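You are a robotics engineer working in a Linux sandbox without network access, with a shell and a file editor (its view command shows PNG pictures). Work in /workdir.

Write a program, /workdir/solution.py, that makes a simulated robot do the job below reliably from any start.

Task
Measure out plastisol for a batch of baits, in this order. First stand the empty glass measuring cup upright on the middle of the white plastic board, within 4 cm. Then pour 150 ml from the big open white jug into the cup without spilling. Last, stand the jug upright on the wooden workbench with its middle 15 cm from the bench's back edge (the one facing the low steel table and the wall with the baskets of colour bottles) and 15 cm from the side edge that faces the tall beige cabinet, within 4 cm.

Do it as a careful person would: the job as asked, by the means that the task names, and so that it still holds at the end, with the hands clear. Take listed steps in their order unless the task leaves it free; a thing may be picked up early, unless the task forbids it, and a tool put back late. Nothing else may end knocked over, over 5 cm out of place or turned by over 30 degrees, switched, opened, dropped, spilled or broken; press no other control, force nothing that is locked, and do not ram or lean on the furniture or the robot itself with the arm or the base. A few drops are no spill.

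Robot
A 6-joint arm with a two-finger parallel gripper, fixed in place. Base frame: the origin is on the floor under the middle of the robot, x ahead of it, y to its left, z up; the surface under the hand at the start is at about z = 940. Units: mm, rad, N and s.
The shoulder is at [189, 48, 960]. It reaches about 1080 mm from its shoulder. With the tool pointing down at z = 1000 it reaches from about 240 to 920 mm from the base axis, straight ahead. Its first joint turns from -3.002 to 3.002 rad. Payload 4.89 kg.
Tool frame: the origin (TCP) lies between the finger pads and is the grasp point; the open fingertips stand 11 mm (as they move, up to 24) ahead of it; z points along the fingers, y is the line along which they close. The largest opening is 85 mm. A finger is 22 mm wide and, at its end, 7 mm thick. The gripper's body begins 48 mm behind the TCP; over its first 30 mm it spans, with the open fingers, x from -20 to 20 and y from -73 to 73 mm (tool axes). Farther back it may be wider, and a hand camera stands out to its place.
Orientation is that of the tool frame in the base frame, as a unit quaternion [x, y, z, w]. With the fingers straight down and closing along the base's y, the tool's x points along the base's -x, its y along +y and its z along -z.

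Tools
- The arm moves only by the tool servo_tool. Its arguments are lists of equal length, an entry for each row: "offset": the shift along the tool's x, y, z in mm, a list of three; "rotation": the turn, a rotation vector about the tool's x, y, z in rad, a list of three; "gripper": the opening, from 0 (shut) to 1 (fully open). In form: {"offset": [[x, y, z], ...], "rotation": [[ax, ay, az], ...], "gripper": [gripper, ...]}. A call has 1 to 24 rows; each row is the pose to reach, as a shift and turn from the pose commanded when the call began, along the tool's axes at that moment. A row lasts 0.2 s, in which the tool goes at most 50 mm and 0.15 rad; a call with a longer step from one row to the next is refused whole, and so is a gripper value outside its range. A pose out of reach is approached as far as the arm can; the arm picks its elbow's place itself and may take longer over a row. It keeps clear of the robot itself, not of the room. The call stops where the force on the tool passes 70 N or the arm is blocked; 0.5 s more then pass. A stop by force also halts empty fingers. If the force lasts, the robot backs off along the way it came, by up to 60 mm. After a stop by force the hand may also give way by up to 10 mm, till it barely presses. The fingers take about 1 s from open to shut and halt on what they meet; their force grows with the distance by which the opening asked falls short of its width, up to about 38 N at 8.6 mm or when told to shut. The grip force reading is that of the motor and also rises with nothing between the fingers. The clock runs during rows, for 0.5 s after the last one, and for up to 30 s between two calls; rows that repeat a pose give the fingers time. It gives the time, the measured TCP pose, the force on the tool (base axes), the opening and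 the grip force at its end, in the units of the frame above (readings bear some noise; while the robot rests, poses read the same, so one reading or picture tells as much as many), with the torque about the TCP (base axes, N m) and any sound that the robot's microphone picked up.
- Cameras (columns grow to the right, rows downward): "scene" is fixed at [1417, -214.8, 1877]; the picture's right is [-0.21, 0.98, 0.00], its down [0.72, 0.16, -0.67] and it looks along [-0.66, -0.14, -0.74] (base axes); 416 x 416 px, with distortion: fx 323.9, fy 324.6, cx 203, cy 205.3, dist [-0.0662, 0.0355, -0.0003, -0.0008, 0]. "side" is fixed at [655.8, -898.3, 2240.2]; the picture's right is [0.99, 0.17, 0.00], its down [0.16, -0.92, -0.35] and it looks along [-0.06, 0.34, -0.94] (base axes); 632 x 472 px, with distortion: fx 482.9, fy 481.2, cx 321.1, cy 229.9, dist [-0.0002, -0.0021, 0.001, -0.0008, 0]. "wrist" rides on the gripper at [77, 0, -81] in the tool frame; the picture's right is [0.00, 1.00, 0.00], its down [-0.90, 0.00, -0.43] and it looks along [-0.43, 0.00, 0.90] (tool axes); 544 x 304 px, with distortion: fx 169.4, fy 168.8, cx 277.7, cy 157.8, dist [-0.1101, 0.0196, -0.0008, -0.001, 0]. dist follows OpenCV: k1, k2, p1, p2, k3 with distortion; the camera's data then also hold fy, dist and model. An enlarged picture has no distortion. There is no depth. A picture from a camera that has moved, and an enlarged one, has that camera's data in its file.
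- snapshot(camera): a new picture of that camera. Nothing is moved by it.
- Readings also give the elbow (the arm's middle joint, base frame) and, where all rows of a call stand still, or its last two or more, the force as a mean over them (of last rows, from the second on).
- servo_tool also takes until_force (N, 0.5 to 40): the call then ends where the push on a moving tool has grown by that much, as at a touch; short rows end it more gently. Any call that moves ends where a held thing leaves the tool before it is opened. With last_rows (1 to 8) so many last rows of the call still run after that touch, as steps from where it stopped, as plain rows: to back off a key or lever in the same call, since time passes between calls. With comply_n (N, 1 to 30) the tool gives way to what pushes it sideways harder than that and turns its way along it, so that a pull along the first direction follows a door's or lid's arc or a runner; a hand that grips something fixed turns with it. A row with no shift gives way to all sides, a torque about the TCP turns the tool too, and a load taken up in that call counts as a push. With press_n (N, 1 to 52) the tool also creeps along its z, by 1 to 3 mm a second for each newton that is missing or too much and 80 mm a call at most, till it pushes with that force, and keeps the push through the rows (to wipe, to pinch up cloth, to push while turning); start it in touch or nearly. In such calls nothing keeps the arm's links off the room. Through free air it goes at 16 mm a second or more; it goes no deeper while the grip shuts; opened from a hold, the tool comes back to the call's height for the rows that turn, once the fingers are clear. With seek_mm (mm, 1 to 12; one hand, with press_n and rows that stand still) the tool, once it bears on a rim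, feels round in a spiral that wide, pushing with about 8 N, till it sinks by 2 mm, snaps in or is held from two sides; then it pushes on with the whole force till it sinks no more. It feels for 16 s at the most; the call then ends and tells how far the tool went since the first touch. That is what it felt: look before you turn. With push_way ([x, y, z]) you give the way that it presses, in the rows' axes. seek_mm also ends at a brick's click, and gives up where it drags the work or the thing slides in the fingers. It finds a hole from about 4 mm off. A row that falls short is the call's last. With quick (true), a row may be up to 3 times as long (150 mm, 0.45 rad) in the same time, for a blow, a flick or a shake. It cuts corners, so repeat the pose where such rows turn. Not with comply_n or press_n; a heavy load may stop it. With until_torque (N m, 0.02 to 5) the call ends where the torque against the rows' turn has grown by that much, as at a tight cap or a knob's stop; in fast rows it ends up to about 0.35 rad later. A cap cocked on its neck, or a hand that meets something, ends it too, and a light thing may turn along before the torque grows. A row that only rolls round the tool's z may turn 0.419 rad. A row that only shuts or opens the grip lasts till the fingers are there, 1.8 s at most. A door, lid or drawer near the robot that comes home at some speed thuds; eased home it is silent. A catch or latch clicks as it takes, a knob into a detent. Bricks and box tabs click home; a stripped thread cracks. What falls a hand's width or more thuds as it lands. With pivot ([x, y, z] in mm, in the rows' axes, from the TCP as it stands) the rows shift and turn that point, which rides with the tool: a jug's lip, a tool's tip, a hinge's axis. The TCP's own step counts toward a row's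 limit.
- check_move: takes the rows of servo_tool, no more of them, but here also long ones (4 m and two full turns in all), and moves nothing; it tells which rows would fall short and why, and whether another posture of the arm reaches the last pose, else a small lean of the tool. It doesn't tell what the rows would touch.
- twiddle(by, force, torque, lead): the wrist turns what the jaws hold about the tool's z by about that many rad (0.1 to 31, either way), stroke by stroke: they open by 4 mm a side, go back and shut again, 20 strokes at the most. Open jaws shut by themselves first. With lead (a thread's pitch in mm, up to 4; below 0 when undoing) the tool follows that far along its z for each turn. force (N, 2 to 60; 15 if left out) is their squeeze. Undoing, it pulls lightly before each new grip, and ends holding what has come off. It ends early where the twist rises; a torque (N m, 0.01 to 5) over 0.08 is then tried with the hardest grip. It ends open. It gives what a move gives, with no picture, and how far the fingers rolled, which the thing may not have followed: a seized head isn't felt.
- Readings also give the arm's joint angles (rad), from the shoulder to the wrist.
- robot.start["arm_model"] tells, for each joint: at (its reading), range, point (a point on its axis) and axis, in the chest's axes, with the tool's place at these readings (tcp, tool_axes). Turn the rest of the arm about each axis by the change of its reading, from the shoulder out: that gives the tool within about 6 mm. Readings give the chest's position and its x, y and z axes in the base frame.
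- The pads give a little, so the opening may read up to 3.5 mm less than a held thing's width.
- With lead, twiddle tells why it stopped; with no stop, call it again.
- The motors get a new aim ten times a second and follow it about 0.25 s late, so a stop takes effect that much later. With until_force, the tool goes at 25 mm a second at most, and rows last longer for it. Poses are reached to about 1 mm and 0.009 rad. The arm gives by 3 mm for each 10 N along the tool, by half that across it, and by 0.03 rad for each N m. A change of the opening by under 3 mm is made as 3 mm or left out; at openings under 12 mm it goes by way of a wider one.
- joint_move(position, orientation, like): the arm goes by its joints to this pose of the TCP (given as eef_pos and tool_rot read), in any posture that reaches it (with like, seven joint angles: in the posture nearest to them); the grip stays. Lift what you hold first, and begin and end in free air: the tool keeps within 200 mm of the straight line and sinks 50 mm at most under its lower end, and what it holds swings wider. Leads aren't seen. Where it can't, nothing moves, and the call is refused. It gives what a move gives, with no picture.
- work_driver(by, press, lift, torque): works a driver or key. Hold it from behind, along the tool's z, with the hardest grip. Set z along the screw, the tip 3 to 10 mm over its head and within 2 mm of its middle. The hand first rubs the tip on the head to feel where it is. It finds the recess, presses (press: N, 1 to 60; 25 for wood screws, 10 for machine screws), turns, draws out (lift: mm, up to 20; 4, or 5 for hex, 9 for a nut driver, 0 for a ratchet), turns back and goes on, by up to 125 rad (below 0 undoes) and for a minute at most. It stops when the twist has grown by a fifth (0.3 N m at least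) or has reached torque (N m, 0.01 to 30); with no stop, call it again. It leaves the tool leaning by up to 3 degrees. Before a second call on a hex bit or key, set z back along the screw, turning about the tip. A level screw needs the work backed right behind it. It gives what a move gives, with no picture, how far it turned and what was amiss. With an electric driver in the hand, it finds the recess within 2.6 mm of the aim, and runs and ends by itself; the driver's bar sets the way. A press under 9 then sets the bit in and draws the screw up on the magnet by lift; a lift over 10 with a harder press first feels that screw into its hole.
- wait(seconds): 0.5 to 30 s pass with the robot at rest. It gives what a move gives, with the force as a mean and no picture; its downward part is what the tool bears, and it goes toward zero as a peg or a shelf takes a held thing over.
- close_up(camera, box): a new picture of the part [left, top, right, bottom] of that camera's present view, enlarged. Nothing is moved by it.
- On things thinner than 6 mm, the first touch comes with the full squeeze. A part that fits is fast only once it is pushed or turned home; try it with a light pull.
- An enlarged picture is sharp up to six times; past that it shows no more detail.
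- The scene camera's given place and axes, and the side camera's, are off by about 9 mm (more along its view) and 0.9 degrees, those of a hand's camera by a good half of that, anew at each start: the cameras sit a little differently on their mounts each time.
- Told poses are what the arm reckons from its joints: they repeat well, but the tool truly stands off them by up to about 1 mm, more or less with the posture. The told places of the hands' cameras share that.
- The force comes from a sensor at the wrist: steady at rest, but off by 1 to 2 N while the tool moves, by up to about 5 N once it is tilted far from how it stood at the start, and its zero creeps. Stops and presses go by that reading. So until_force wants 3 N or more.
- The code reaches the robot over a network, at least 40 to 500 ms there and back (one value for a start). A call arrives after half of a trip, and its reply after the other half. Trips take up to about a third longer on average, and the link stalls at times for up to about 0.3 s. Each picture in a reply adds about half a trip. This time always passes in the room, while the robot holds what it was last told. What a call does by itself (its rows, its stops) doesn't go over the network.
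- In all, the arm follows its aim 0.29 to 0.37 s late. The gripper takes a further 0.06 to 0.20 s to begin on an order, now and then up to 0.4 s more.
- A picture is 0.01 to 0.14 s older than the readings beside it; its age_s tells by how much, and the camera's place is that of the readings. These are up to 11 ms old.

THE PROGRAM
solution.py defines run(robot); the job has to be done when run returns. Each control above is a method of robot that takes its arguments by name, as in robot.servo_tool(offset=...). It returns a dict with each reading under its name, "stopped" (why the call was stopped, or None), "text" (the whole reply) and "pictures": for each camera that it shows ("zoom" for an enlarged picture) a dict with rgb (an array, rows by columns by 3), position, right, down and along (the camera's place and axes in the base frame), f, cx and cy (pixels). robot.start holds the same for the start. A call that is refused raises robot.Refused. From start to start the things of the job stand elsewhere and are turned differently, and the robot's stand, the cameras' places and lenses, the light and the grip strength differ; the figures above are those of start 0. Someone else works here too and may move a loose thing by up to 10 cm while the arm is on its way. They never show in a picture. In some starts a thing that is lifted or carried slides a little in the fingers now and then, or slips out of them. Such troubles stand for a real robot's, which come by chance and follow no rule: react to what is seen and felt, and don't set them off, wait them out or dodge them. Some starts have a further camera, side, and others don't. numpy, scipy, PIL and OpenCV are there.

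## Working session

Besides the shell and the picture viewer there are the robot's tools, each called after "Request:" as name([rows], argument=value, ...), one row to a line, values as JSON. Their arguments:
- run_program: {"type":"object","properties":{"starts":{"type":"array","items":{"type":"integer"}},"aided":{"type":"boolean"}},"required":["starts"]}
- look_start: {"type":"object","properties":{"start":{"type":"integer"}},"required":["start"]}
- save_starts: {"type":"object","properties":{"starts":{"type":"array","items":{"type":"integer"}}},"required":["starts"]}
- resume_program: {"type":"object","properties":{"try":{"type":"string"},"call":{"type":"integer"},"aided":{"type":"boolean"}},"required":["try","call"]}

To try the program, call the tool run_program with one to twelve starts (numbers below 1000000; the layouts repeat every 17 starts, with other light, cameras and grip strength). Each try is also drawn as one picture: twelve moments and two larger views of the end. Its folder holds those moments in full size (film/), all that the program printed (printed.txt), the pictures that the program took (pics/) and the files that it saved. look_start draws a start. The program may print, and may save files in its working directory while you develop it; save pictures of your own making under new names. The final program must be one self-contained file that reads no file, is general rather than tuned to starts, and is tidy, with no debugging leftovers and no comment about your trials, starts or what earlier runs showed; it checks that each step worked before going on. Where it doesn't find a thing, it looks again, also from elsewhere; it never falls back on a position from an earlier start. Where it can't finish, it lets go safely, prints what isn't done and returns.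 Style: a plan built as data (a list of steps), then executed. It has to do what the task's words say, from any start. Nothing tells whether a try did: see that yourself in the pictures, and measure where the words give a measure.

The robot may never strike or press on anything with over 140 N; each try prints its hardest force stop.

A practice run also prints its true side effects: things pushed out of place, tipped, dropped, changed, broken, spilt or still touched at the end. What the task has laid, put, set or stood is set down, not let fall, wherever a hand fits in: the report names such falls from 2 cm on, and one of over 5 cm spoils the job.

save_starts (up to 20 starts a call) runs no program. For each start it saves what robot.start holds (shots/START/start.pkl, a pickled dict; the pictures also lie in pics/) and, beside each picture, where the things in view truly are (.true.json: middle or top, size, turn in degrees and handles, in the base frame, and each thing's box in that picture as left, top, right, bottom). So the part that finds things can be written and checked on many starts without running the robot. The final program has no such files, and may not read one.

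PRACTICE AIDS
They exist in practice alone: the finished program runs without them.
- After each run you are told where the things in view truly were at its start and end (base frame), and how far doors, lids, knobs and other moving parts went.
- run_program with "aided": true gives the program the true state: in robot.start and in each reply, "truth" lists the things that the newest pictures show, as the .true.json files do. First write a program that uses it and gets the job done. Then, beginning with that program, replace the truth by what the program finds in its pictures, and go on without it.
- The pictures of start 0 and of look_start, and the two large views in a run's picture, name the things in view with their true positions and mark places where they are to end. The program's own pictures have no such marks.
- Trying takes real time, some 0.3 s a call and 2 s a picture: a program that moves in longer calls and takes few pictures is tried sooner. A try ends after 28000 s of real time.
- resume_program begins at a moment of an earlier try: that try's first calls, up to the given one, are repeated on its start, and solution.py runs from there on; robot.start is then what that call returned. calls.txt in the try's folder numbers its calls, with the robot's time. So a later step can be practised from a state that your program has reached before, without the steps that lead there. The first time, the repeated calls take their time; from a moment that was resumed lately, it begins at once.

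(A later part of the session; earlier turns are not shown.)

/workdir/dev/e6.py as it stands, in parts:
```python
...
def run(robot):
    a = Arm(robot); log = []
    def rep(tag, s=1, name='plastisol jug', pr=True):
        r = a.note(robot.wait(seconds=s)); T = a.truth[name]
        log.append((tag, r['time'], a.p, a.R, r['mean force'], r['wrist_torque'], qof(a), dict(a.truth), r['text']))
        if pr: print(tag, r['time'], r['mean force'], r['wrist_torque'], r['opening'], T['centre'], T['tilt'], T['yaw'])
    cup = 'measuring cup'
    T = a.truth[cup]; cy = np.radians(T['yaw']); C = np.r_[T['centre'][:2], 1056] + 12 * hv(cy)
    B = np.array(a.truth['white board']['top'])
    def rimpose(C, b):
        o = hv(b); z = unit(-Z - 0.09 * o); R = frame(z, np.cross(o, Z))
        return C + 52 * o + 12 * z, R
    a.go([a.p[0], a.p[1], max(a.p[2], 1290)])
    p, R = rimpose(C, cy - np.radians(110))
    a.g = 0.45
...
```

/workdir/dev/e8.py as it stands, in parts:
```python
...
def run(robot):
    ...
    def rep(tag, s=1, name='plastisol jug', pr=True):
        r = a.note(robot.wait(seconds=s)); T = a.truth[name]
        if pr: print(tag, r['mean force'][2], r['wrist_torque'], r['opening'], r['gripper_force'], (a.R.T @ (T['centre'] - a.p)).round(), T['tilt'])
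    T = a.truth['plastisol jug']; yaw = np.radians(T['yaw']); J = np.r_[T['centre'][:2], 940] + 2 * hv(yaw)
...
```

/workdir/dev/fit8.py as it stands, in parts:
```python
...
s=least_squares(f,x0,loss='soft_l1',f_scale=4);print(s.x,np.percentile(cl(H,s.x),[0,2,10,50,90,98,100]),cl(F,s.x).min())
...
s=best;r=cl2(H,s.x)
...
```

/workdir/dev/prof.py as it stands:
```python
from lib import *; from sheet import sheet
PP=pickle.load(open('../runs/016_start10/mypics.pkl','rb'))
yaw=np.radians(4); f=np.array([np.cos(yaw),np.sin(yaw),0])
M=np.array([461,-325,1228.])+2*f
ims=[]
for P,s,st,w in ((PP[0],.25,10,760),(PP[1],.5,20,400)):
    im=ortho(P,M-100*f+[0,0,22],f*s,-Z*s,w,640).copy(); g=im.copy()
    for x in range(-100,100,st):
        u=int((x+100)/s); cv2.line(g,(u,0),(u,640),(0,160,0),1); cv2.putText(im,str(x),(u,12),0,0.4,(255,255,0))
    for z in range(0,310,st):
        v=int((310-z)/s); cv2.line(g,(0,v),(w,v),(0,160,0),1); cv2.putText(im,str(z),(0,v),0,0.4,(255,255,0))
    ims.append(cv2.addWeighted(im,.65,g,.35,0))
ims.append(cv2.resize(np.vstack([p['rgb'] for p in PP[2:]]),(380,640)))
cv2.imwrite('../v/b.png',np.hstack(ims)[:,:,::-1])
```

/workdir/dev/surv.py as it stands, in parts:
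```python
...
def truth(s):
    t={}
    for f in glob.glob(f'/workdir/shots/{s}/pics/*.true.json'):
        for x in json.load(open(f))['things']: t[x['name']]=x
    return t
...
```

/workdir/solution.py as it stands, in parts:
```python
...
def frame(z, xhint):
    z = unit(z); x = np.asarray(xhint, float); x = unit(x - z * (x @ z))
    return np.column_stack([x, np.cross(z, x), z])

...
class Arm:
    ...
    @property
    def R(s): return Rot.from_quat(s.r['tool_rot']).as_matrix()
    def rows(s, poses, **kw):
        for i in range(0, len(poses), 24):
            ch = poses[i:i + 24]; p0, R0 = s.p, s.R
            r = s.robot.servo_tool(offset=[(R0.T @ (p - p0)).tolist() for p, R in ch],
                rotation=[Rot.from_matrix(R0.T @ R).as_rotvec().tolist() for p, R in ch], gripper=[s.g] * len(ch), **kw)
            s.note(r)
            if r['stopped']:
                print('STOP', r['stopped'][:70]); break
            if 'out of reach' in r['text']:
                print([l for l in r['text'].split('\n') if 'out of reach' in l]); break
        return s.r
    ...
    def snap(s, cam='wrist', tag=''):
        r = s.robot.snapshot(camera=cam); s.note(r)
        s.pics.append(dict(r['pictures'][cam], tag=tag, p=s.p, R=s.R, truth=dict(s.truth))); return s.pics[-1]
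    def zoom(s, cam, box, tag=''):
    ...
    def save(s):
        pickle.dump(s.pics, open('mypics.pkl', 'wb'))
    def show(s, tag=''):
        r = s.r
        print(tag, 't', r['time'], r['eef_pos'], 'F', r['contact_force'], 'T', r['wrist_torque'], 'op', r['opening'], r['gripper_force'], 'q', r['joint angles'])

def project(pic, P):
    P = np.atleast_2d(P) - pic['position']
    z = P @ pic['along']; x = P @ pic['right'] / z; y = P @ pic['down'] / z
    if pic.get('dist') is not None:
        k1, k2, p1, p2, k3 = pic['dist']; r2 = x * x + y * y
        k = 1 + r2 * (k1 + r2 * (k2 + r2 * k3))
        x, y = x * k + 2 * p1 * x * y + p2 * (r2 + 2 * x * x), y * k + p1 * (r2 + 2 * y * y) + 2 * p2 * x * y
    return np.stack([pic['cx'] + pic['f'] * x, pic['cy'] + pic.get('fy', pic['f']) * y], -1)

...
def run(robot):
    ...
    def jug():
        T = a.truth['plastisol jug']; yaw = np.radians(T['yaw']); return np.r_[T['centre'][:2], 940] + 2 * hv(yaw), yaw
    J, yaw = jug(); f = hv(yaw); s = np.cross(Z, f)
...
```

View /workdir/v/b.png

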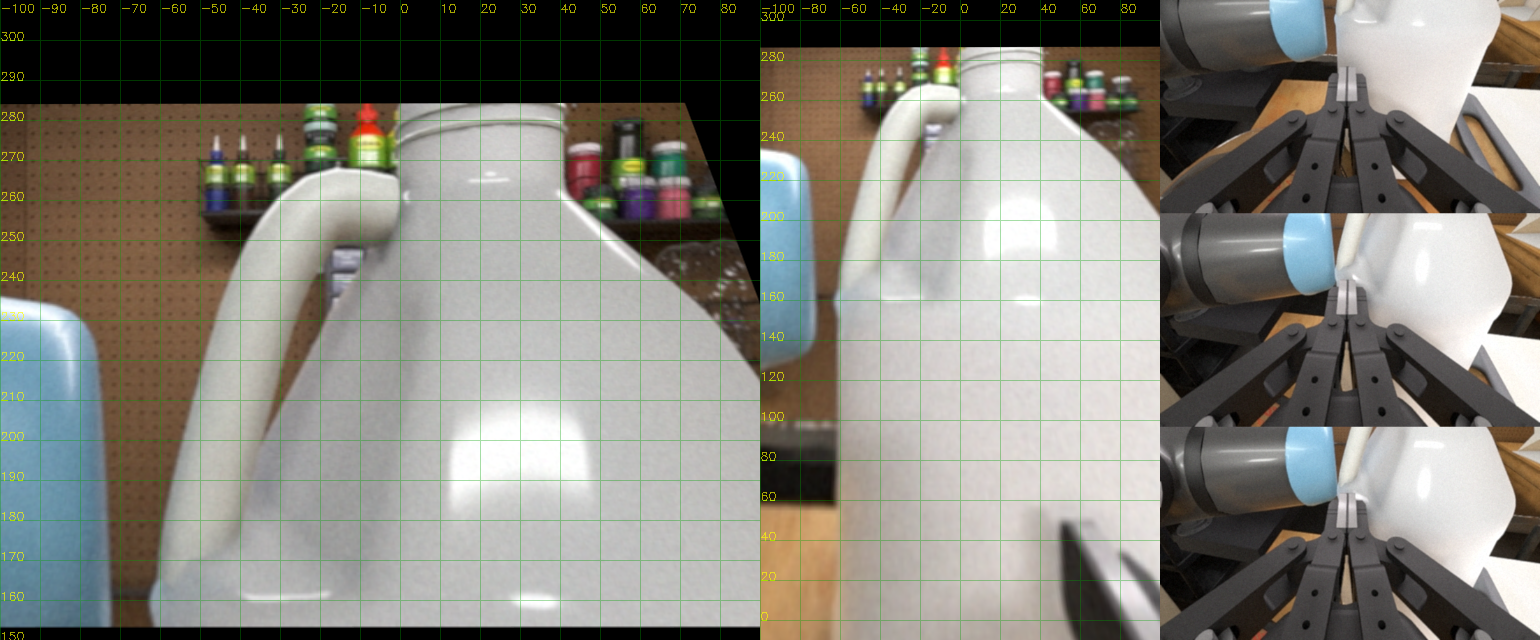

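```bash
mkdir -p /workdir/src; cd /workdir; cat > src/10_geometry.py <<'E'
import cv2
import numpy as np
from scipy import ndimage, optimize
from scipy.spatial.transform import Rotation

X, Y, Z = np.eye(3)
DEG = np.pi / 180


class Trouble(Exception):
    """A step did not work."""


# ---------------------------------------------------------------- poses (4 x 4, mm)

def unit(v):
    v = np.asarray(v, float)
    return v / np.linalg.norm(v, axis=-1, keepdims=True)


def heading(angle):
    return np.stack([np.cos(angle), np.sin(angle), np.zeros_like(angle, float)], -1)


def wrap(angle):
    return (angle + np.pi) % (2 * np.pi) - np.pi


def pose(position=(0, 0, 0), axes=np.eye(3)):
    T = np.eye(4)
    T[:3, :3], T[:3, 3] = axes, position
    return T


def turn(axis, angle):
    return pose(axes=Rotation.from_rotvec(unit(axis) * angle).as_matrix())


def facing(position, z, x_hint):
    """The pose with this z axis whose x axis is nearest to the hint."""
    z = unit(z)
    x = unit(x_hint - z * np.dot(x_hint, z))
    return pose(position, np.column_stack([x, np.cross(z, x), z]))


def standing(position, yaw):
    return pose(position) @ turn(Z, yaw)


def inverse(T):
    return pose(-T[:3, :3].T @ T[:3, 3], T[:3, :3].T)


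def apply(T, points):
    return np.asarray(points, float) @ T[:3, :3].T + T[:3, 3]


def rotvec(T):
    return Rotation.from_matrix(T[:3, :3]).as_rotvec()


def twist(shift, vector):
    return pose(shift, Rotation.from_rotvec(vector).as_matrix())


def yaw_of(T):
    return np.arctan2(T[1, 0], T[0, 0])


def tilt_of(T):
    return np.arccos(np.clip(T[2, 2], -1, 1))


def gap(A, B):
    """Distance and angle between two poses."""
    D = inverse(A) @ B
    return np.linalg.norm(D[:3, 3]), np.linalg.norm(rotvec(D))


def line(A, B, mm, rad):
    """Poses from A (left out) straight to B, no farther apart than mm and rad."""
    D = inverse(A) @ B
    distance, angle = gap(A, B)
    count = max(1, int(np.ceil(max(distance / mm, angle / rad))))
    return [A @ twist(D[:3, 3] * k / count, rotvec(D) * k / count) for k in range(1, count + 1)]


E
cat > src/20_arm.py <<'E'
# ---------------------------------------------------------------- the arm

SHOULDER = np.array([60.0, 0.0, 960.0])
UPPER_ARM, FOREARM, WRIST_OFFSET, WRIST_LINK, HAND_LENGTH = 425.0, 392.0, 134.0, 100.0, 242.0
JOINT_LOW = np.array([-2.0, -0.9, 0.12, -1.10, -2.55, -2.98])
JOINT_HIGH = np.array([0.5, 1.7, 2.6, 4.70, 2.55, 2.98])
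FULL_OPENING = 85.0
CAMERA_ON_TOOL = facing([77, 0, -81], [-0.43, 0, 0.903], X)


def arm_points(q):
    """Sideways axis, elbow, first wrist joint and tool pose for joint angles (..., 6)."""
    q = np.asarray(q, float)
    out, side = heading(q[..., 0]), heading(q[..., 0] + np.pi / 2)

    def lean(angle):
        return np.sin(angle)[..., None] * out + np.cos(angle)[..., None] * Z

    pitch = q[..., 1] + q[..., 2] - q[..., 3]
    elbow = SHOULDER + UPPER_ARM * lean(q[..., 1])
    wrist = elbow + FOREARM * lean(q[..., 1] + q[..., 2])
    link = lean(pitch + np.pi / 2)
    z = np.cos(q[..., 4:5]) * side - np.sin(q[..., 4:5]) * lean(pitch)
    x = -np.cos(q[..., 5:6]) * link - np.sin(q[..., 5:6]) * np.cross(z, link)
    tool = np.zeros(q.shape[:-1] + (4, 4))
    tcp = wrist + WRIST_OFFSET * side + WRIST_LINK * link + HAND_LENGTH * z
    tool[..., :3, :] = np.stack([x, np.cross(z, x), z, tcp], -1)
    tool[..., 3, 3] = 1
    return side, elbow, wrist, tool


def tool_pose(q):
    return arm_points(q)[3]


def joints_for(tool, flip):
    """Joint angles for tool poses (..., 4, 4) with the wrist bent either way; NaN out of reach."""
    tool = np.asarray(tool)
    x, z = tool[..., :3, 0], tool[..., :3, 2]
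    centre = tool[..., :3, 3] - HAND_LENGTH * z - SHOULDER
    with np.errstate(invalid="ignore", divide="ignore"):
        base = (np.arctan2(centre[..., 1], centre[..., 0])
                - np.arcsin(WRIST_OFFSET / np.hypot(centre[..., 0], centre[..., 1])))
        out, side = heading(base), heading(base + np.pi / 2)
        bend = flip * np.arccos(np.clip((z * side).sum(-1), -1, 1))
        link = np.cross(z, side) / np.sin(bend)[..., None]
        pitch = np.arctan2(-link[..., 2], (link * out).sum(-1))
        wrist = centre - WRIST_LINK * link
        ahead, up = (wrist * out).sum(-1), wrist[..., 2]
        elbow = np.arccos((ahead ** 2 + up ** 2 - UPPER_ARM ** 2 - FOREARM ** 2)
                          / (2 * UPPER_ARM * FOREARM))
        shoulder = (np.arctan2(ahead, up)
                    - np.arctan2(FOREARM * np.sin(elbow), UPPER_ARM + FOREARM * np.cos(elbow)))
        nod = wrap(shoulder + elbow - pitch - 1.8) + 1.8
        roll = np.arctan2((np.cross(x, link) * z).sum(-1), -(link * x).sum(-1))
    return np.stack([base, shoulder, elbow, nod, bend, roll], -1)


def hand_balls(opening):
    """The gripper and its camera as balls (x, y, z, radius) in the tool frame."""
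    half = opening / 2
    finger = [(0, half + 4, 8, 12), (0, half + 10, -15, 16), (0, 35 + half / 2, -48, 22),
              (0, 40, -78, 26)]
    body = [(0, 0, -90, 42), (0, 0, -130, 45), (77, 0, -92, 32), (45, 0, -120, 26),
            (0, 0, -185, 46), (0, 0, -242, 60)]
    return np.array(finger + [(x, -y, z, r) for x, y, z, r in finger] + body, float)


def between(a, b, count):
    return a[:, None] + (b - a)[:, None] * np.linspace(0, 1, count)[:, None]


def box_distance(points, low, high):
    outside = np.maximum(np.subtract(low, points), points - np.asarray(high))
    return np.linalg.norm(np.maximum(outside, 0), axis=-1) + np.minimum(outside.max(-1), 0)


def segment_distance(points, a, b):
    a, way = a[:, None], (b - a)[:, None]
    share = np.clip(((points - a) * way).sum(-1) / (way * way).sum(-1), 0, 1)
    return np.linalg.norm(points - a - share[..., None] * way, axis=-1)


class Space:
    """Tells how much room the arm has, and finds ways for it.

    boxes: (low, high) corners; posts: (x, y, radius, top); load: balls in the tool frame.
    """

    def __init__(self, boxes, posts, opening, load=()):
        self.boxes, self.posts = boxes, posts
        self.balls = np.vstack([np.reshape(load, (-1, 4)), hand_balls(opening)])

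    def room(self, q):
        """The least free distance (mm) in each of these postures; below 0 where one is barred."""
        q = np.atleast_2d(q)
        reachable = np.isfinite(q).all(1)
        q = np.nan_to_num(q)
        side, elbow, wrist, tool = arm_points(q)
        upper = (SHOULDER + 138 * side, elbow + 138 * side)
        forearm = between(elbow, wrist, 9)
        hand = np.einsum("nij,kj->nki", tool[:, :3, :3], self.balls[:, :3]) + tool[:, None, :3, 3]
        points = np.concatenate([between(*upper, 7), forearm,
                                 between(wrist, wrist + WRIST_OFFSET * side, 3), hand], 1)
        radii = np.r_[80, [60] * 5, 80, 68, [48] * 8, 62, 48, 62, self.balls[:, 3]]
        free = [box_distance(points, *box) - radii for box in self.boxes]
        for x, y, radius, top in self.posts:
            aside = np.hypot(points[..., 0] - x, points[..., 1] - y) - radius
            free.append(np.hypot(np.maximum(aside, 0), np.maximum(points[..., 2] - top, 0)) - radii)
        # The robot's own mast, head, stand and links.
        mast = ([-163, -97, 0], [-163, -97, 1500])
        head = ([-110, -118, 1490], [-40, -22, 1540])
        stand = ([-170, -200, 0], [170, 170, 830])
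        outer, outer_radii = hand[:, :-2], self.balls[:-2, 3]
        free += [box_distance(forearm, *mast) - 170, box_distance(forearm, *head) - 97,
                 box_distance(hand, *mast) - 125 - self.balls[:, 3],
                 box_distance(hand, *head) - 60 - self.balls[:, 3],
                 box_distance(hand, *stand) - self.balls[:, 3],
                 box_distance(hand, SHOULDER - 200 * Z, SHOULDER) - 100 - self.balls[:, 3],
                 segment_distance(outer, elbow, wrist) - 72 - outer_radii,
                 segment_distance(hand, *upper) - 90 - self.balls[:, 3],
                 300 * (q - JOINT_LOW), 300 * (JOINT_HIGH - q)]
        return np.where(reachable, np.concatenate(free, 1).min(1), -999.0)

    def way(self, start, goal, margin=20.0, seed=0):
        """Postures that lead from start to goal by straight joint moves, or None."""
        ends = np.array([start, goal])
        slack = np.minimum(self.room(ends) - 2, margin)

        def clear(a, b):
            q = np.linspace(a, b, 2 + int(np.abs(b - a).max() / 0.04))
            near = np.abs(q[:, None] - ends).max(-1)
            return (self.room(q) >= np.minimum((slack + 25 * near).min(1), margin)).all()

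        if clear(start, goal):
            return [goal]
        rng = np.random.default_rng(seed)
        trees = [[[start]], [[goal]]]
        for attempt in range(2500):
            spread = 0.25 + attempt / 600
            via = (start + (goal - start) * rng.uniform(0, 1, 6)
                   + rng.normal(0, spread, 6) * [0.5, 0.5, 0.7, 1, 1, 1])
            if self.room(via)[0] < margin:
                continue
            joined = []
            for tree in trees:
                nearest = sorted(tree, key=lambda path: np.abs(path[-1] - via).sum())[:3]
                branch = next((path for path in nearest if clear(path[-1], via)), None)
                if branch:
                    tree.append(branch + [via])
                    joined.append(branch)
            if len(joined) == 2:
                path, short = joined[0] + [via] + joined[1][::-1], []
                while len(path) > 1:
                    far = next((k for k in range(len(path) - 1, 1, -1) if clear(path[0], path[k])), 1)
                    path = path[far:]
                    short.append(path[0])
                return short
        return None


E
cat > dev/x.py <<'E'
import pickle
def project(pic, P):
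    P = np.atleast_2d(P) - pic['position']
    z = P @ pic['along']; x = P @ pic['right'] / z; y = P @ pic['down'] / z
    if pic.get('dist') is not None:
        k1, k2, p1, p2, k3 = pic['dist']; r2 = x * x + y * y
        k = 1 + r2 * (k1 + r2 * (k2 + r2 * k3))
        x, y = x * k + 2 * p1 * x * y + p2 * (r2 + 2 * x * x), y * k + p1 * (r2 + 2 * y * y) + 2 * p2 * x * y
    return np.stack([pic['cx'] + pic['f'] * x, pic['cy'] + pic.get('fy', pic['f']) * y], -1)
JUG, CUP = 'plastisol jug', 'measuring cup'
def true_jug(t):
    T = t[JUG]; y = T['yaw'] * DEG; return standing(np.r_[T['centre'][:2], T['foot_top_z'][0]] + 2 * heading(y), y)
def true_cup(t):
    T = t[CUP]; y = T['yaw'] * DEG; return standing(np.r_[T['centre'][:2], T['foot_top_z'][0]] + 12 * heading(y), y)
def true_space(t, opening=85, jug=True, cup=True, load=()):
    b = t['workbench top']['top']; ex, ey = b[0] - 490, b[1] + 380
    boxes = [([ex, -1400, 0], [2000, ey, 952]), ([ex + 60, -1400, 0], [2000, ey - 330, 1020]), ([-2000, -1000, 0], [ex - 485, ey, 2500])]
    posts = []
    if jug: J = true_jug(t)[:3, 3]; posts += [(J[0], J[1], 77, 1120), (J[0], J[1], 65, 1205), (J[0], J[1], 22, 1228)]
    if cup: C = true_cup(t)[:3, 3]; posts += [(C[0], C[1], 65, C[2] + 116)]
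    return Space(boxes, posts, opening, load)
class Arm:
    def __init__(s, robot):
        s.robot = robot; s.r = robot.start; s.g = min(1, robot.start['opening'] / 85); s.pics = []; s.truth = {}; s.note(s.r); s.cams = dict(robot.start['pictures']); s.log = []
    def note(s, r):
        if 'eef_pos' in r: s.r = r
        for x in r.get('truth') or []: s.truth[x['name']] = x
        return r
    @property
    def T(s): return pose(s.r['eef_pos'], Rotation.from_quat(s.r['tool_rot']).as_matrix())
    @property
    def q(s): return np.delete(np.array(s.r['joint angles']), 2)
    def rows(s, poses, **kw):
        for i in range(0, len(poses), 24):
            D = [inverse(s.T) @ P for P in poses[i:i + 24]]
            r = s.note(s.robot.servo_tool(offset=[d[:3, 3].tolist() for d in D], rotation=[rotvec(d).tolist() for d in D], gripper=[s.g] * len(D), **kw))
            if r['stopped']: print('STOP', r['stopped'][:70]); break
            if 'out of reach' in r['text']: raise Trouble([l for l in r['text'].split('\n') if 'out of reach' in l], s.q)
    def go(s, T, v=25, w=0.08, **kw): s.rows(line(s.T, T, v, w), **kw)
    def jm(s, q):
        T = tool_pose(q)
        r = s.note(s.robot.joint_move(position=T[:3, 3].tolist(), orientation=Rotation.from_matrix(T[:3, :3]).as_quat().tolist(), like=np.insert(q, 2, 0).tolist()))
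        if r['stopped']: raise Trouble(r['stopped'])
    def to(s, T, flip=None, **kw):
        sp = true_space(s.truth, s.g * 85, **kw)
        Q = [joints_for(T, f) for f in ((1, -1) if flip is None else (flip,))]
        q = max(Q, key=lambda q: min(sp.room(q)[0], 15) + (q[4] * s.q[4] > 0))
        if sp.room(q)[0] < -15: raise Trouble('barred', Q, sp.room(np.array(Q)))
        w = sp.way(s.q, q)
        for b in w:
            a = s.q; n = int(np.ceil(np.abs(b - a).max() / 0.9))
            for k in range(1, n + 1): s.jm(a + (b - a) * k / n)
    def grip(s, g, n=2):
        s.g = g
        return s.note(s.robot.servo_tool(offset=[[0, 0, 0]] * n, rotation=[[0, 0, 0]] * n, gripper=[g] * n))
    def wait(s, t): return s.note(s.robot.wait(seconds=t))
    def snap(s, cam='wrist', tag=''):
        r = s.note(s.robot.snapshot(camera=cam)); s.cams[cam] = r['pictures'][cam]
        s.pics.append(dict(r['pictures'][cam], tag=tag, T=s.T, truth=dict(s.truth))); return s.pics[-1]
    def zoom(s, c, size, cam='wrist', tag=''):
        if cam not in s.cams: s.snap(cam); s.pics.pop()
        pic = dict(s.cams[cam])
        if cam == 'wrist':
            C = s.T @ CAMERA_ON_TOOL; pic.update(position=C[:3, 3], along=C[:3, 2], right=C[:3, 1], down=-C[:3, 0])
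        H, W = pic['rgb'].shape[:2]
        u = project(pic, c)[0]; h = size / np.linalg.norm(c - pic['position']) * pic['f']
        try: r = s.note(s.robot.close_up(camera=cam, box=[int(b) for b in (max(0,u[0]-h), max(0,u[1]-h), min(W,u[0]+h), min(H,u[1]+h))]))
        except s.robot.Refused as e: print('refused', e); return
        s.pics.append(dict(r['pictures']['zoom'], tag=tag, cam=cam, T=s.T, truth=dict(s.truth))); return s.pics[-1]
    def rep(s, tag, t=1, name=JUG, pr=True):
        r = s.wait(t); T = s.truth[name]
        s.log.append(dict(tag=tag, t=r['time'], T=s.T, F=r['mean force'], M=r['wrist_torque'], truth=dict(s.truth), text=r['text']))
        if pr: print(tag, r['mean force'][2], r['wrist_torque'], r['opening'], r['gripper_force'], apply(inverse(s.T), [T['centre'], T['handles'][0]]).round().astype(int).tolist(), T['tilt'])
    def save(s):
        pickle.dump(s.pics, open('mypics.pkl', 'wb')); pickle.dump(s.log, open('log.pkl', 'wb'))
def run(robot):
    a = Arm(robot)
    try: main(a)
    except (Trouble, robot.Refused) as e: print('TROUBLE', repr(e))
    finally: a.save()
E
cat > dev/e9.py <<'E'
def main(a):
    J = true_jug(a.truth)
    for d, off, h in ((170, -40, 235), (240, 0, 230)):
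        a.to(J @ facing([off, d, h], [0, -1, -0.4], Z) @ inverse(CAMERA_ON_TOOL))
        a.zoom(apply(J, [off, 0, 225 if off else 160]), 80 if off else 170)
    a.grip(0)
    for r, h in ((40, 215), (38, 232), (44, 198)):
        J = true_jug(a.truth); c0 = np.array(a.truth[JUG]['handles'][0])
        a.to(J @ facing([-r, 110, h], -Y, Z)); out = []
        for d in range(74, 5, -4):
            a.go(J @ facing([-r, d, h], -Y, Z))
            mv = (np.array(a.truth[JUG]['handles'][0]) - c0) @ J[:3, :3]
            out.append((d, mv.round().tolist()))
            if np.linalg.norm(mv) > 6: break
        print(r, h, out[-4:]); a.zoom(a.T[:3, 3], 60)
        a.go(J @ facing([-r, 110, h], -Y, Z), v=8); a.wait(2)
E
cat > mk.sh <<'E'
#!/bin/bash
cd /workdir; cat src/10_geometry.py src/20_arm.py dev/x.py > dev/xl.py; cat dev/xl.py dev/$1.py > solution.py
E
chmod +x mk.sh; ./mk.sh e9; cd dev; python3 -c "
from xl import *; from surv import truth
import time
t=truth(9);J=true_jug(t);sp=true_space(t)
q0=np.array([-1.874, 0.173, 1.068, 1.243, 1.571, -1.876])
for T in [J @ facing([-40, 170, 235], [0, -1, -0.4], Z) @ inverse(CAMERA_ON_TOOL),J @ facing([0, 240, 230], [0, -1, -0.4], Z) @ inverse(CAMERA_ON_TOOL),J @ facing([-40, 110, 232], -Y, Z),J @ facing([-40, 10, 198], -Y, Z)]:
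    q=joints_for(T,1);t0=time.time();print(q.round(2),sp.room(q),np.abs(tool_pose(q)-T).max(),len(sp.way(q0,q) or []),time.time()-t0)
"
```

```text
[-1.37  0.7   1.12  0.18  1.11 -0.03] [-12.] 5.684341886080802e-14 1 0.0025980472564697266
[-1.46  0.79  0.97  0.12  1.2  -0.02] [-5.06699185] 5.684341886080802e-14 1 0.0022134780883789062
[-1.38  0.71  0.9   0.03  1.12  0.  ] [19.72108769] 1.1368683772161603e-13 1 0.002092123031616211
[-1.31  0.51  1.3   0.24  1.05  0.  ] [-22.] 1.6653345369377348e-16 1 0.0020728111267089844
```

```bash
cd /workdir; sed -i 's/((170, -40, 235), (240, 0, 230))/((200, -40, 245), (270, 0, 245))/' dev/e9.py; ./mk.sh e9
```

```text
(no output)
```

Request:
run_program(starts=[9], aided=true)

```text
start 9: the program ran to its end; ended at 36 s after 27 calls; force stops 0; side effects: none; picture: runs/017_start9/film.png
truly, at the start (base frame, mm): measuring cup middle [270.0, -450.0, 998.0], turned 0.0 degrees; white board top [680.0, -322.0, 950.0], turned 0.0 degrees; plastisol jug middle [370.0, -281.0, 1084.0], turned 165.0 degrees; workbench top top [670.0, -580.0, 940.0], turned 0.0 degrees; black stonefly middle [289.0, -656.0, 947.0], turned 50.0 degrees; black stonefly middle [301.0, -695.0, 947.0], turned 55.0 degrees
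truly, at the end (base frame, mm): measuring cup middle [270.0, -450.0, 998.0], turned 0.0 degrees; white board top [680.0, -322.0, 950.0], turned 0.0 degrees; plastisol jug middle [369.0, -257.0, 1084.0], turned 171.0 degrees; workbench top top [670.0, -580.0, 940.0], turned 0.0 degrees; lime stonefly middle [510.0, -595.0, 948.0]; lime stonefly middle [507.0, -626.0, 948.0]; brown stonefly middle [342.0, -650.0, 947.0], turned 170.0 degrees; brown stonefly middle [384.0, -658.0, 947.0], turned 150.0 degrees; black stonefly middle [289.0, -656.0, 947.0], turned 50.0 degrees; lime stonefly middle [507.0, -654.0, 948.0]; plastic board middle [680.0, -322.0, 945.0], turned 0.0 degrees; olive grub middle [608.0, -593.0, 949.0], turned 3.0 degrees; olive grub middle [606.0, -612.0, 949.0], turned 2.0 degrees; black stonefly middle [301.0, -695.0, 947.0], turned 55.0 degrees; olive grub middle [607.0, -632.0, 949.0], turned 4.0 degrees; olive grub middle [603.0, -652.0, 949.0], turned 1.0 degrees
40 215 [(74, [1.0, -6.0, 0.0])]
38 232 [(74, [0.0, 0.0, 0.0]), (70, [0.0, 0.0, 0.0]), (66, [1.0, -3.0, 0.0]), (62, [2.0, -9.0, 0.0])]
44 198 [(74, [4.0, -14.0, 0.0])]
```

```bash
cd /workdir/dev; sed -i 's/016_start10/017_start9/; s/radians(4)/radians(165)/; s/461,-325/370,-281/' prof.py; python3 prof.py
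```

```text
(no output)
```

View /workdir/v/b.png

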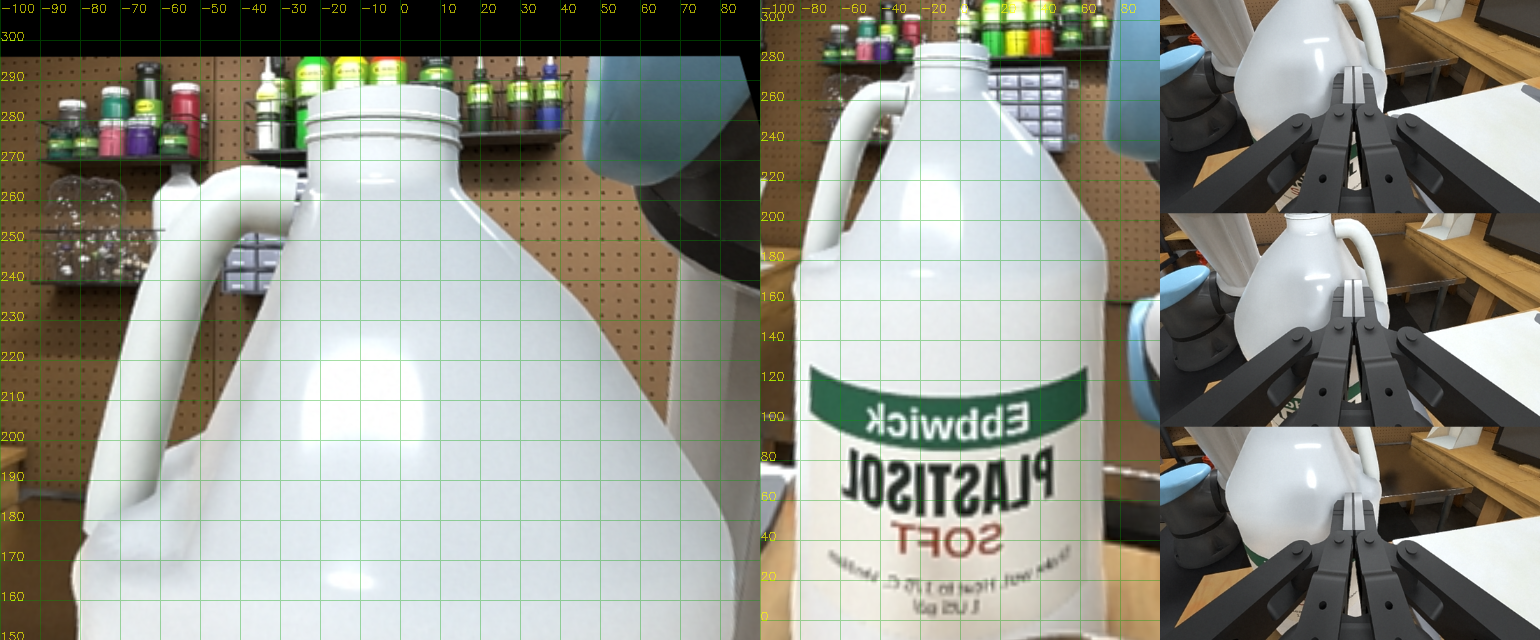

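```bash
cd /workdir; cat >> dev/x.py <<'E'
def hook(side, gam, al, s, h=224):
    c = np.array([-58.5 + (h - 224) * 0.287, 0, h]); t = unit([0.287, 0, 1]); m = np.cross(Y, t)
    z0 = np.sin(gam * DEG) * m + side * np.cos(gam * DEG) * Y
    z = np.cos(al * DEG) * z0 - np.sin(al * DEG) * t
    return facing(c - (24 - s) * z, z, t)
E
cat > dev/e10.py <<'E'
def main(a):
    J = true_jug(a.truth); G = hook(1, 35, 25, 17)
    a.grip(0.28)
    a.to(J @ G @ pose([0, 0, -45])); a.rep('pre'); a.zoom(apply(J, [-40, 0, 230]), 70)
    a.go(J @ G, v=5); a.rep('at'); a.grip(0); a.rep('shut'); a.zoom(apply(J, [-40, 0, 230]), 70)
    a.go(pose([0, 0, 50]) @ J @ G, v=10); a.rep('up')
    for th in (30, 50, 60, 70, 80, 90, 80, 0):
        P = pose([60 + th, -th * .7, 50]) @ J @ pose([-58, 0, 224]) @ turn(Y, th * DEG) @ pose([58, 0, -224])
        a.go(P @ G, w=0.04, v=10); a.rep(th, 10 if th == 80 else 2)
        if th == 90: a.zoom(apply(P, [-40, 0, 230]), 70); a.zoom(a.T[:3, 3], 150, 'scene')
E
./mk.sh e10; cd dev; python3 -c "
from xl import *; from surv import truth
for s in (5,11):
  t=truth(s);J=true_jug(t);sp=true_space(t,20,jug=False)
  for side in (1,-1):
   for fl in (1,-1):
    G=hook(side,35,25,17)
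    print(s,side,fl,sp.room(joints_for(np.array([J@G@pose([0,0,-45]),J@G]+[pose([60+th, -th*.7, 50]) @ J @ pose([-58, 0, 224]) @ turn(Y, th * DEG) @ pose([58, 0, -224])@G for th in (0,30,50,70,90)]),fl)).round())
"
```

```text
5 1 1 [12. 42. 43. 10. -0.  3. 22.]
5 1 -1 [-39.  40.  48. -64.  -1.  78. 114.]
5 -1 1 [ -19.  -19.  -19.   24.   29. -999. -999.]
5 -1 -1 [ -76.  -83.  -80.  -66. -999. -999. -999.]
11 1 1 [21. 44. 67. 67. 51. 55. 65.]
11 1 -1 [-55.  -2.  29. -48.  35. 107. 109.]
11 -1 1 [ -19.  -16.  -18.   25.   31. -999. -999.]
11 -1 -1 [ -83.  -83.  -75.  -77. -999. -999. -999.]
```

Request:
run_program(starts=[11,5], aided=true)

```text
start 11: the program ran to its end; ended at 93 s after 34 calls; force stops 0; side effects: jug is still touched; picture: runs/018_start11/film.png
truly, at the start (base frame, mm): measuring cup middle [320.0, -500.0, 998.0], turned 0.0 degrees; white board top [730.0, -372.0, 950.0], turned 0.0 degrees; plastisol jug middle [381.0, -339.0, 1084.0], turned -82.0 degrees; workbench top top [720.0, -630.0, 940.0], turned 0.0 degrees; brown stonefly middle [392.0, -700.0, 947.0], turned 170.0 degrees; black stonefly middle [351.0, -745.0, 947.0], turned 55.0 degrees; brown stonefly middle [434.0, -708.0, 947.0], turned 150.0 degrees
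truly, at the end (base frame, mm): measuring cup middle [320.0, -500.0, 998.0], turned 0.0 degrees; white board top [730.0, -372.0, 950.0], turned 0.0 degrees; plastisol jug middle [468.0, -319.0, 1102.0], turned -53.0 degrees; workbench top top [720.0, -630.0, 940.0], turned 0.0 degrees; plastic board middle [730.0, -372.0, 945.0], turned 0.0 degrees
pre -0.58 [-0.06, -0.19, 0.02] 24.6 0.0 [[-37, 62, 117], [2, 0, 51]] 0
at 9.06 [-0.23, -0.15, 0.01] 24.2 0.1 [[-35, 65, 83], [5, 2, 17]] 0
shut 8.74 [-0.32, -0.14, -0.1] 17.2 20.8 [[-35, 62, 82], [5, -1, 17]] 0
up -7.1 [0.15, -0.2, 0.0] 19.1 20.8 [[-63, 59, 82], [-16, -2, 20]] 8
30 -7.31 [-0.26, -0.31, -0.09] 18.3 20.5 [[-52, 61, 91], [-15, 0, 22]] 29
50 -7.82 [-0.31, -0.27, -0.21] 18.7 21.3 [[-23, 77, 91], [-11, 1, 28]] 32
60 -8.06 [-0.41, -0.23, -0.29] 18.7 20.9 [[-15, 79, 92], [-10, 1, 30]] 39
70 -8.44 [-0.39, -0.22, -0.26] 18.7 20.8 [[-4, 79, 93], [-9, 2, 32]] 43
80 -5.83 [-0.06, -0.25, -0.3] 19.1 21.0 [[20, 82, 90], [-4, 3, 34]] 42
90 -6.03 [-0.02, -0.29, -0.36] 19.1 20.9 [[35, 83, 86], [0, 4, 36]] 44
80 -0.57 [0.23, -0.42, -0.27] 18.3 20.6 [[23, 79, 94], [-2, 3, 36]] 43
0 -6.34 [0.17, 0.05, 0.06] 17.6 21.4 [[-60, 38, 105], [-16, 0, 23]] 6

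start 5: the program ran to its end; ended at 89 s after 34 calls; force stops 0; side effects: jug is still touched; picture: runs/018_start5/film.png
truly, at the start (base frame, mm): measuring cup middle [320.0, -550.0, 998.0], turned 0.0 degrees; white board top [730.0, -422.0, 950.0], turned 0.0 degrees; plastisol jug middle [349.0, -374.0, 1084.0], turned -93.0 degrees; workbench top top [720.0, -680.0, 940.0], turned 0.0 degrees
truly, at the end (base frame, mm): measuring cup middle [320.0, -550.0, 998.0], turned 0.0 degrees; white board top [730.0, -422.0, 950.0], turned 0.0 degrees; plastisol jug middle [414.0, -374.0, 1128.0], turned -98.0 degrees; workbench top top [720.0, -680.0, 940.0], turned 0.0 degrees; plastic board middle [730.0, -422.0, 945.0], turned 0.0 degrees
pre -0.56 [0.02, 0.05, -0.01] 24.3 0.0 [[-37, 63, 118], [2, 0, 51]] 0
at 8.19 [-0.16, 0.08, -0.07] 24.0 0.0 [[-34, 65, 83], [6, 2, 16]] 0
shut 7.39 [-0.21, 0.09, -0.09] 17.1 22.7 [[-34, 62, 84], [6, 0, 17]] 0
up -5.35 [0.28, 0.11, -0.08] 16.8 23.0 [[-38, 61, 82], [6, 0, 17]] 4
30 -4.37 [-0.15, 0.23, -0.05] 16.8 22.8 [[-37, 61, 81], [7, -1, 18]] 32
50 -4.49 [-0.51, 0.31, -0.08] 17.1 22.4 [[-31, 62, 83], [6, -1, 16]] 49
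60 -4.49 [-0.62, 0.32, -0.07] 17.1 22.9 [[-29, 63, 84], [6, -1, 16]] 58
70 -4.56 [-0.67, 0.39, -0.04] 17.1 22.3 [[-19, 62, 89], [5, 0, 17]] 63
80 -4.23 [-0.5, 0.65, -0.04] 17.1 22.8 [[28, 66, 90], [8, -1, 18]] 52
90 -3.43 [-0.58, 0.77, 0.04] 17.1 23.0 [[34, 65, 88], [9, -1, 19]] 57
80 -3.75 [-0.4, 0.74, 0.06] 17.1 23.2 [[38, 65, 88], [9, -1, 19]] 50
0 -5.25 [0.25, 0.11, -0.09] 17.1 22.6 [[-40, 62, 79], [10, -1, 22]] 7
```

```bash
cd /workdir; cat > dev/e9.py <<'E'
def main(a):
    a.grip(0)
    B = np.array(a.truth['white board']['top'])
    T = facing(B + [-80, 0, 45], -Z, -X); a.to(T); f0 = a.wait(1)['mean force'][2]
    a.go(pose([0, 0, -35]) @ T, v=1.5, until_force=5); print('tip', a.T[2, 3] - 950, a.wait(1)['mean force'][2] - f0, a.T[2, 3] - 950); a.go(pose([0, 0, 30]) @ T)
    first = True
    wall = lambda h: np.interp(h, [185, 202, 220, 238, 255], [50, 45, 36.5, 29, 22])
    for r, y, h, al in [(wall(h), y, h, 24) for y, h in ((18, 236), (18, 222), (18, 208), (28, 208), (18, 198), (-18, 222))] + [(66.5, 0, 226, 16), (72.5, 0, 202, 14), (74, 0, 150, 10)]:
        J = true_jug(a.truth); G = facing([-r, y, h], [np.cos(al * DEG), 0, -np.sin(al * DEG)], Z)
        (a.to if first else a.go)(J @ G @ pose([0, 0, -62 if y else -40])); first = False
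        f0 = np.array(a.wait(1)['mean force'])
        a.go(J @ G @ pose([0, 0, -19]), v=3); f = a.wait(2)['mean force'] - f0
        H = np.array(a.truth[JUG]['handles'][0]); J2 = true_jug(a.truth); J2[:3, 3] += H - apply(J2, [-58, 0, 226])
        print(round(r), y, h, (inverse(J2 @ G) @ a.T)[:3, 3].round(1), (f @ a.T[:3, :3]).round(1), a.truth[JUG]['tilt'])
        a.go(J @ G @ pose([0, 0, -62 if y else -40]), v=8); a.wait(1)
E
./mk.sh e9
```

```text
(no output)
```

Request:
run_program(starts=[3], aided=true)

```text
start 3: the program ran to its end; ended at 125 s after 63 calls; force stops 0; side effects: none; picture: runs/019_start3/film.png
truly, at the start (base frame, mm): measuring cup middle [370.0, -550.0, 998.0], turned 0.0 degrees; white board top [780.0, -422.0, 950.0], turned 0.0 degrees; plastisol jug middle [394.0, -376.0, 1084.0], turned 7.0 degrees; workbench top top [770.0, -680.0, 940.0], turned 0.0 degrees
truly, at the end (base frame, mm): measuring cup middle [370.0, -550.0, 998.0], turned 0.0 degrees; white board top [780.0, -422.0, 950.0], turned 0.0 degrees; plastisol jug middle [473.0, -375.0, 1084.0], turned 6.0 degrees; workbench top top [770.0, -680.0, 940.0], turned 0.0 degrees; black stonefly middle [389.0, -756.0, 947.0], turned 50.0 degrees; brown stonefly middle [442.0, -750.0, 947.0], turned 170.0 degrees; brown stonefly middle [484.0, -758.0, 947.0], turned 150.0 degrees; lime stonefly middle [610.0, -695.0, 948.0]; black stonefly middle [401.0, -795.0, 947.0], turned 55.0 degrees; lime stonefly middle [607.0, -726.0, 948.0]
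STOP stopped in row 17: the force on the tool changed by as much as was ask
tip 24.799999999999955 0.71 24.799999999999955
30 18 236 [ -3.3  -2.9 -27.6] [ 2.7 -0.9 -3.9] 0
36 18 222 [ -3.6  -2.8 -29.4] [ 1.8 -0.1 -3.1] 0
42 18 208 [ -4.7  -2.5 -31.1] [ 1.6  0.  -2.7] 0
42 28 208 [ -4.5   2.2 -31.5] [ 2.8 -0.5 -3.4] 0
46 18 198 [ -5.2  -2.  -33.1] [ 4.2 -0.8 -5.3] 0
36 -18 222 [ -3.1   3.1 -29.3] [ 2.8  1.2 -3.6] 0
66 0 226 [ -1.5   0.4 -22.8] [ 0.6 -0.1 -1.1] 0
72 0 202 [ -0.4   1.1 -23.2] [ 1.8  0.3 -2.8] 0
74 0 150 [ -1.7  -0.1 -28.7] [-0.5 -0.2 -1.5] 0
```

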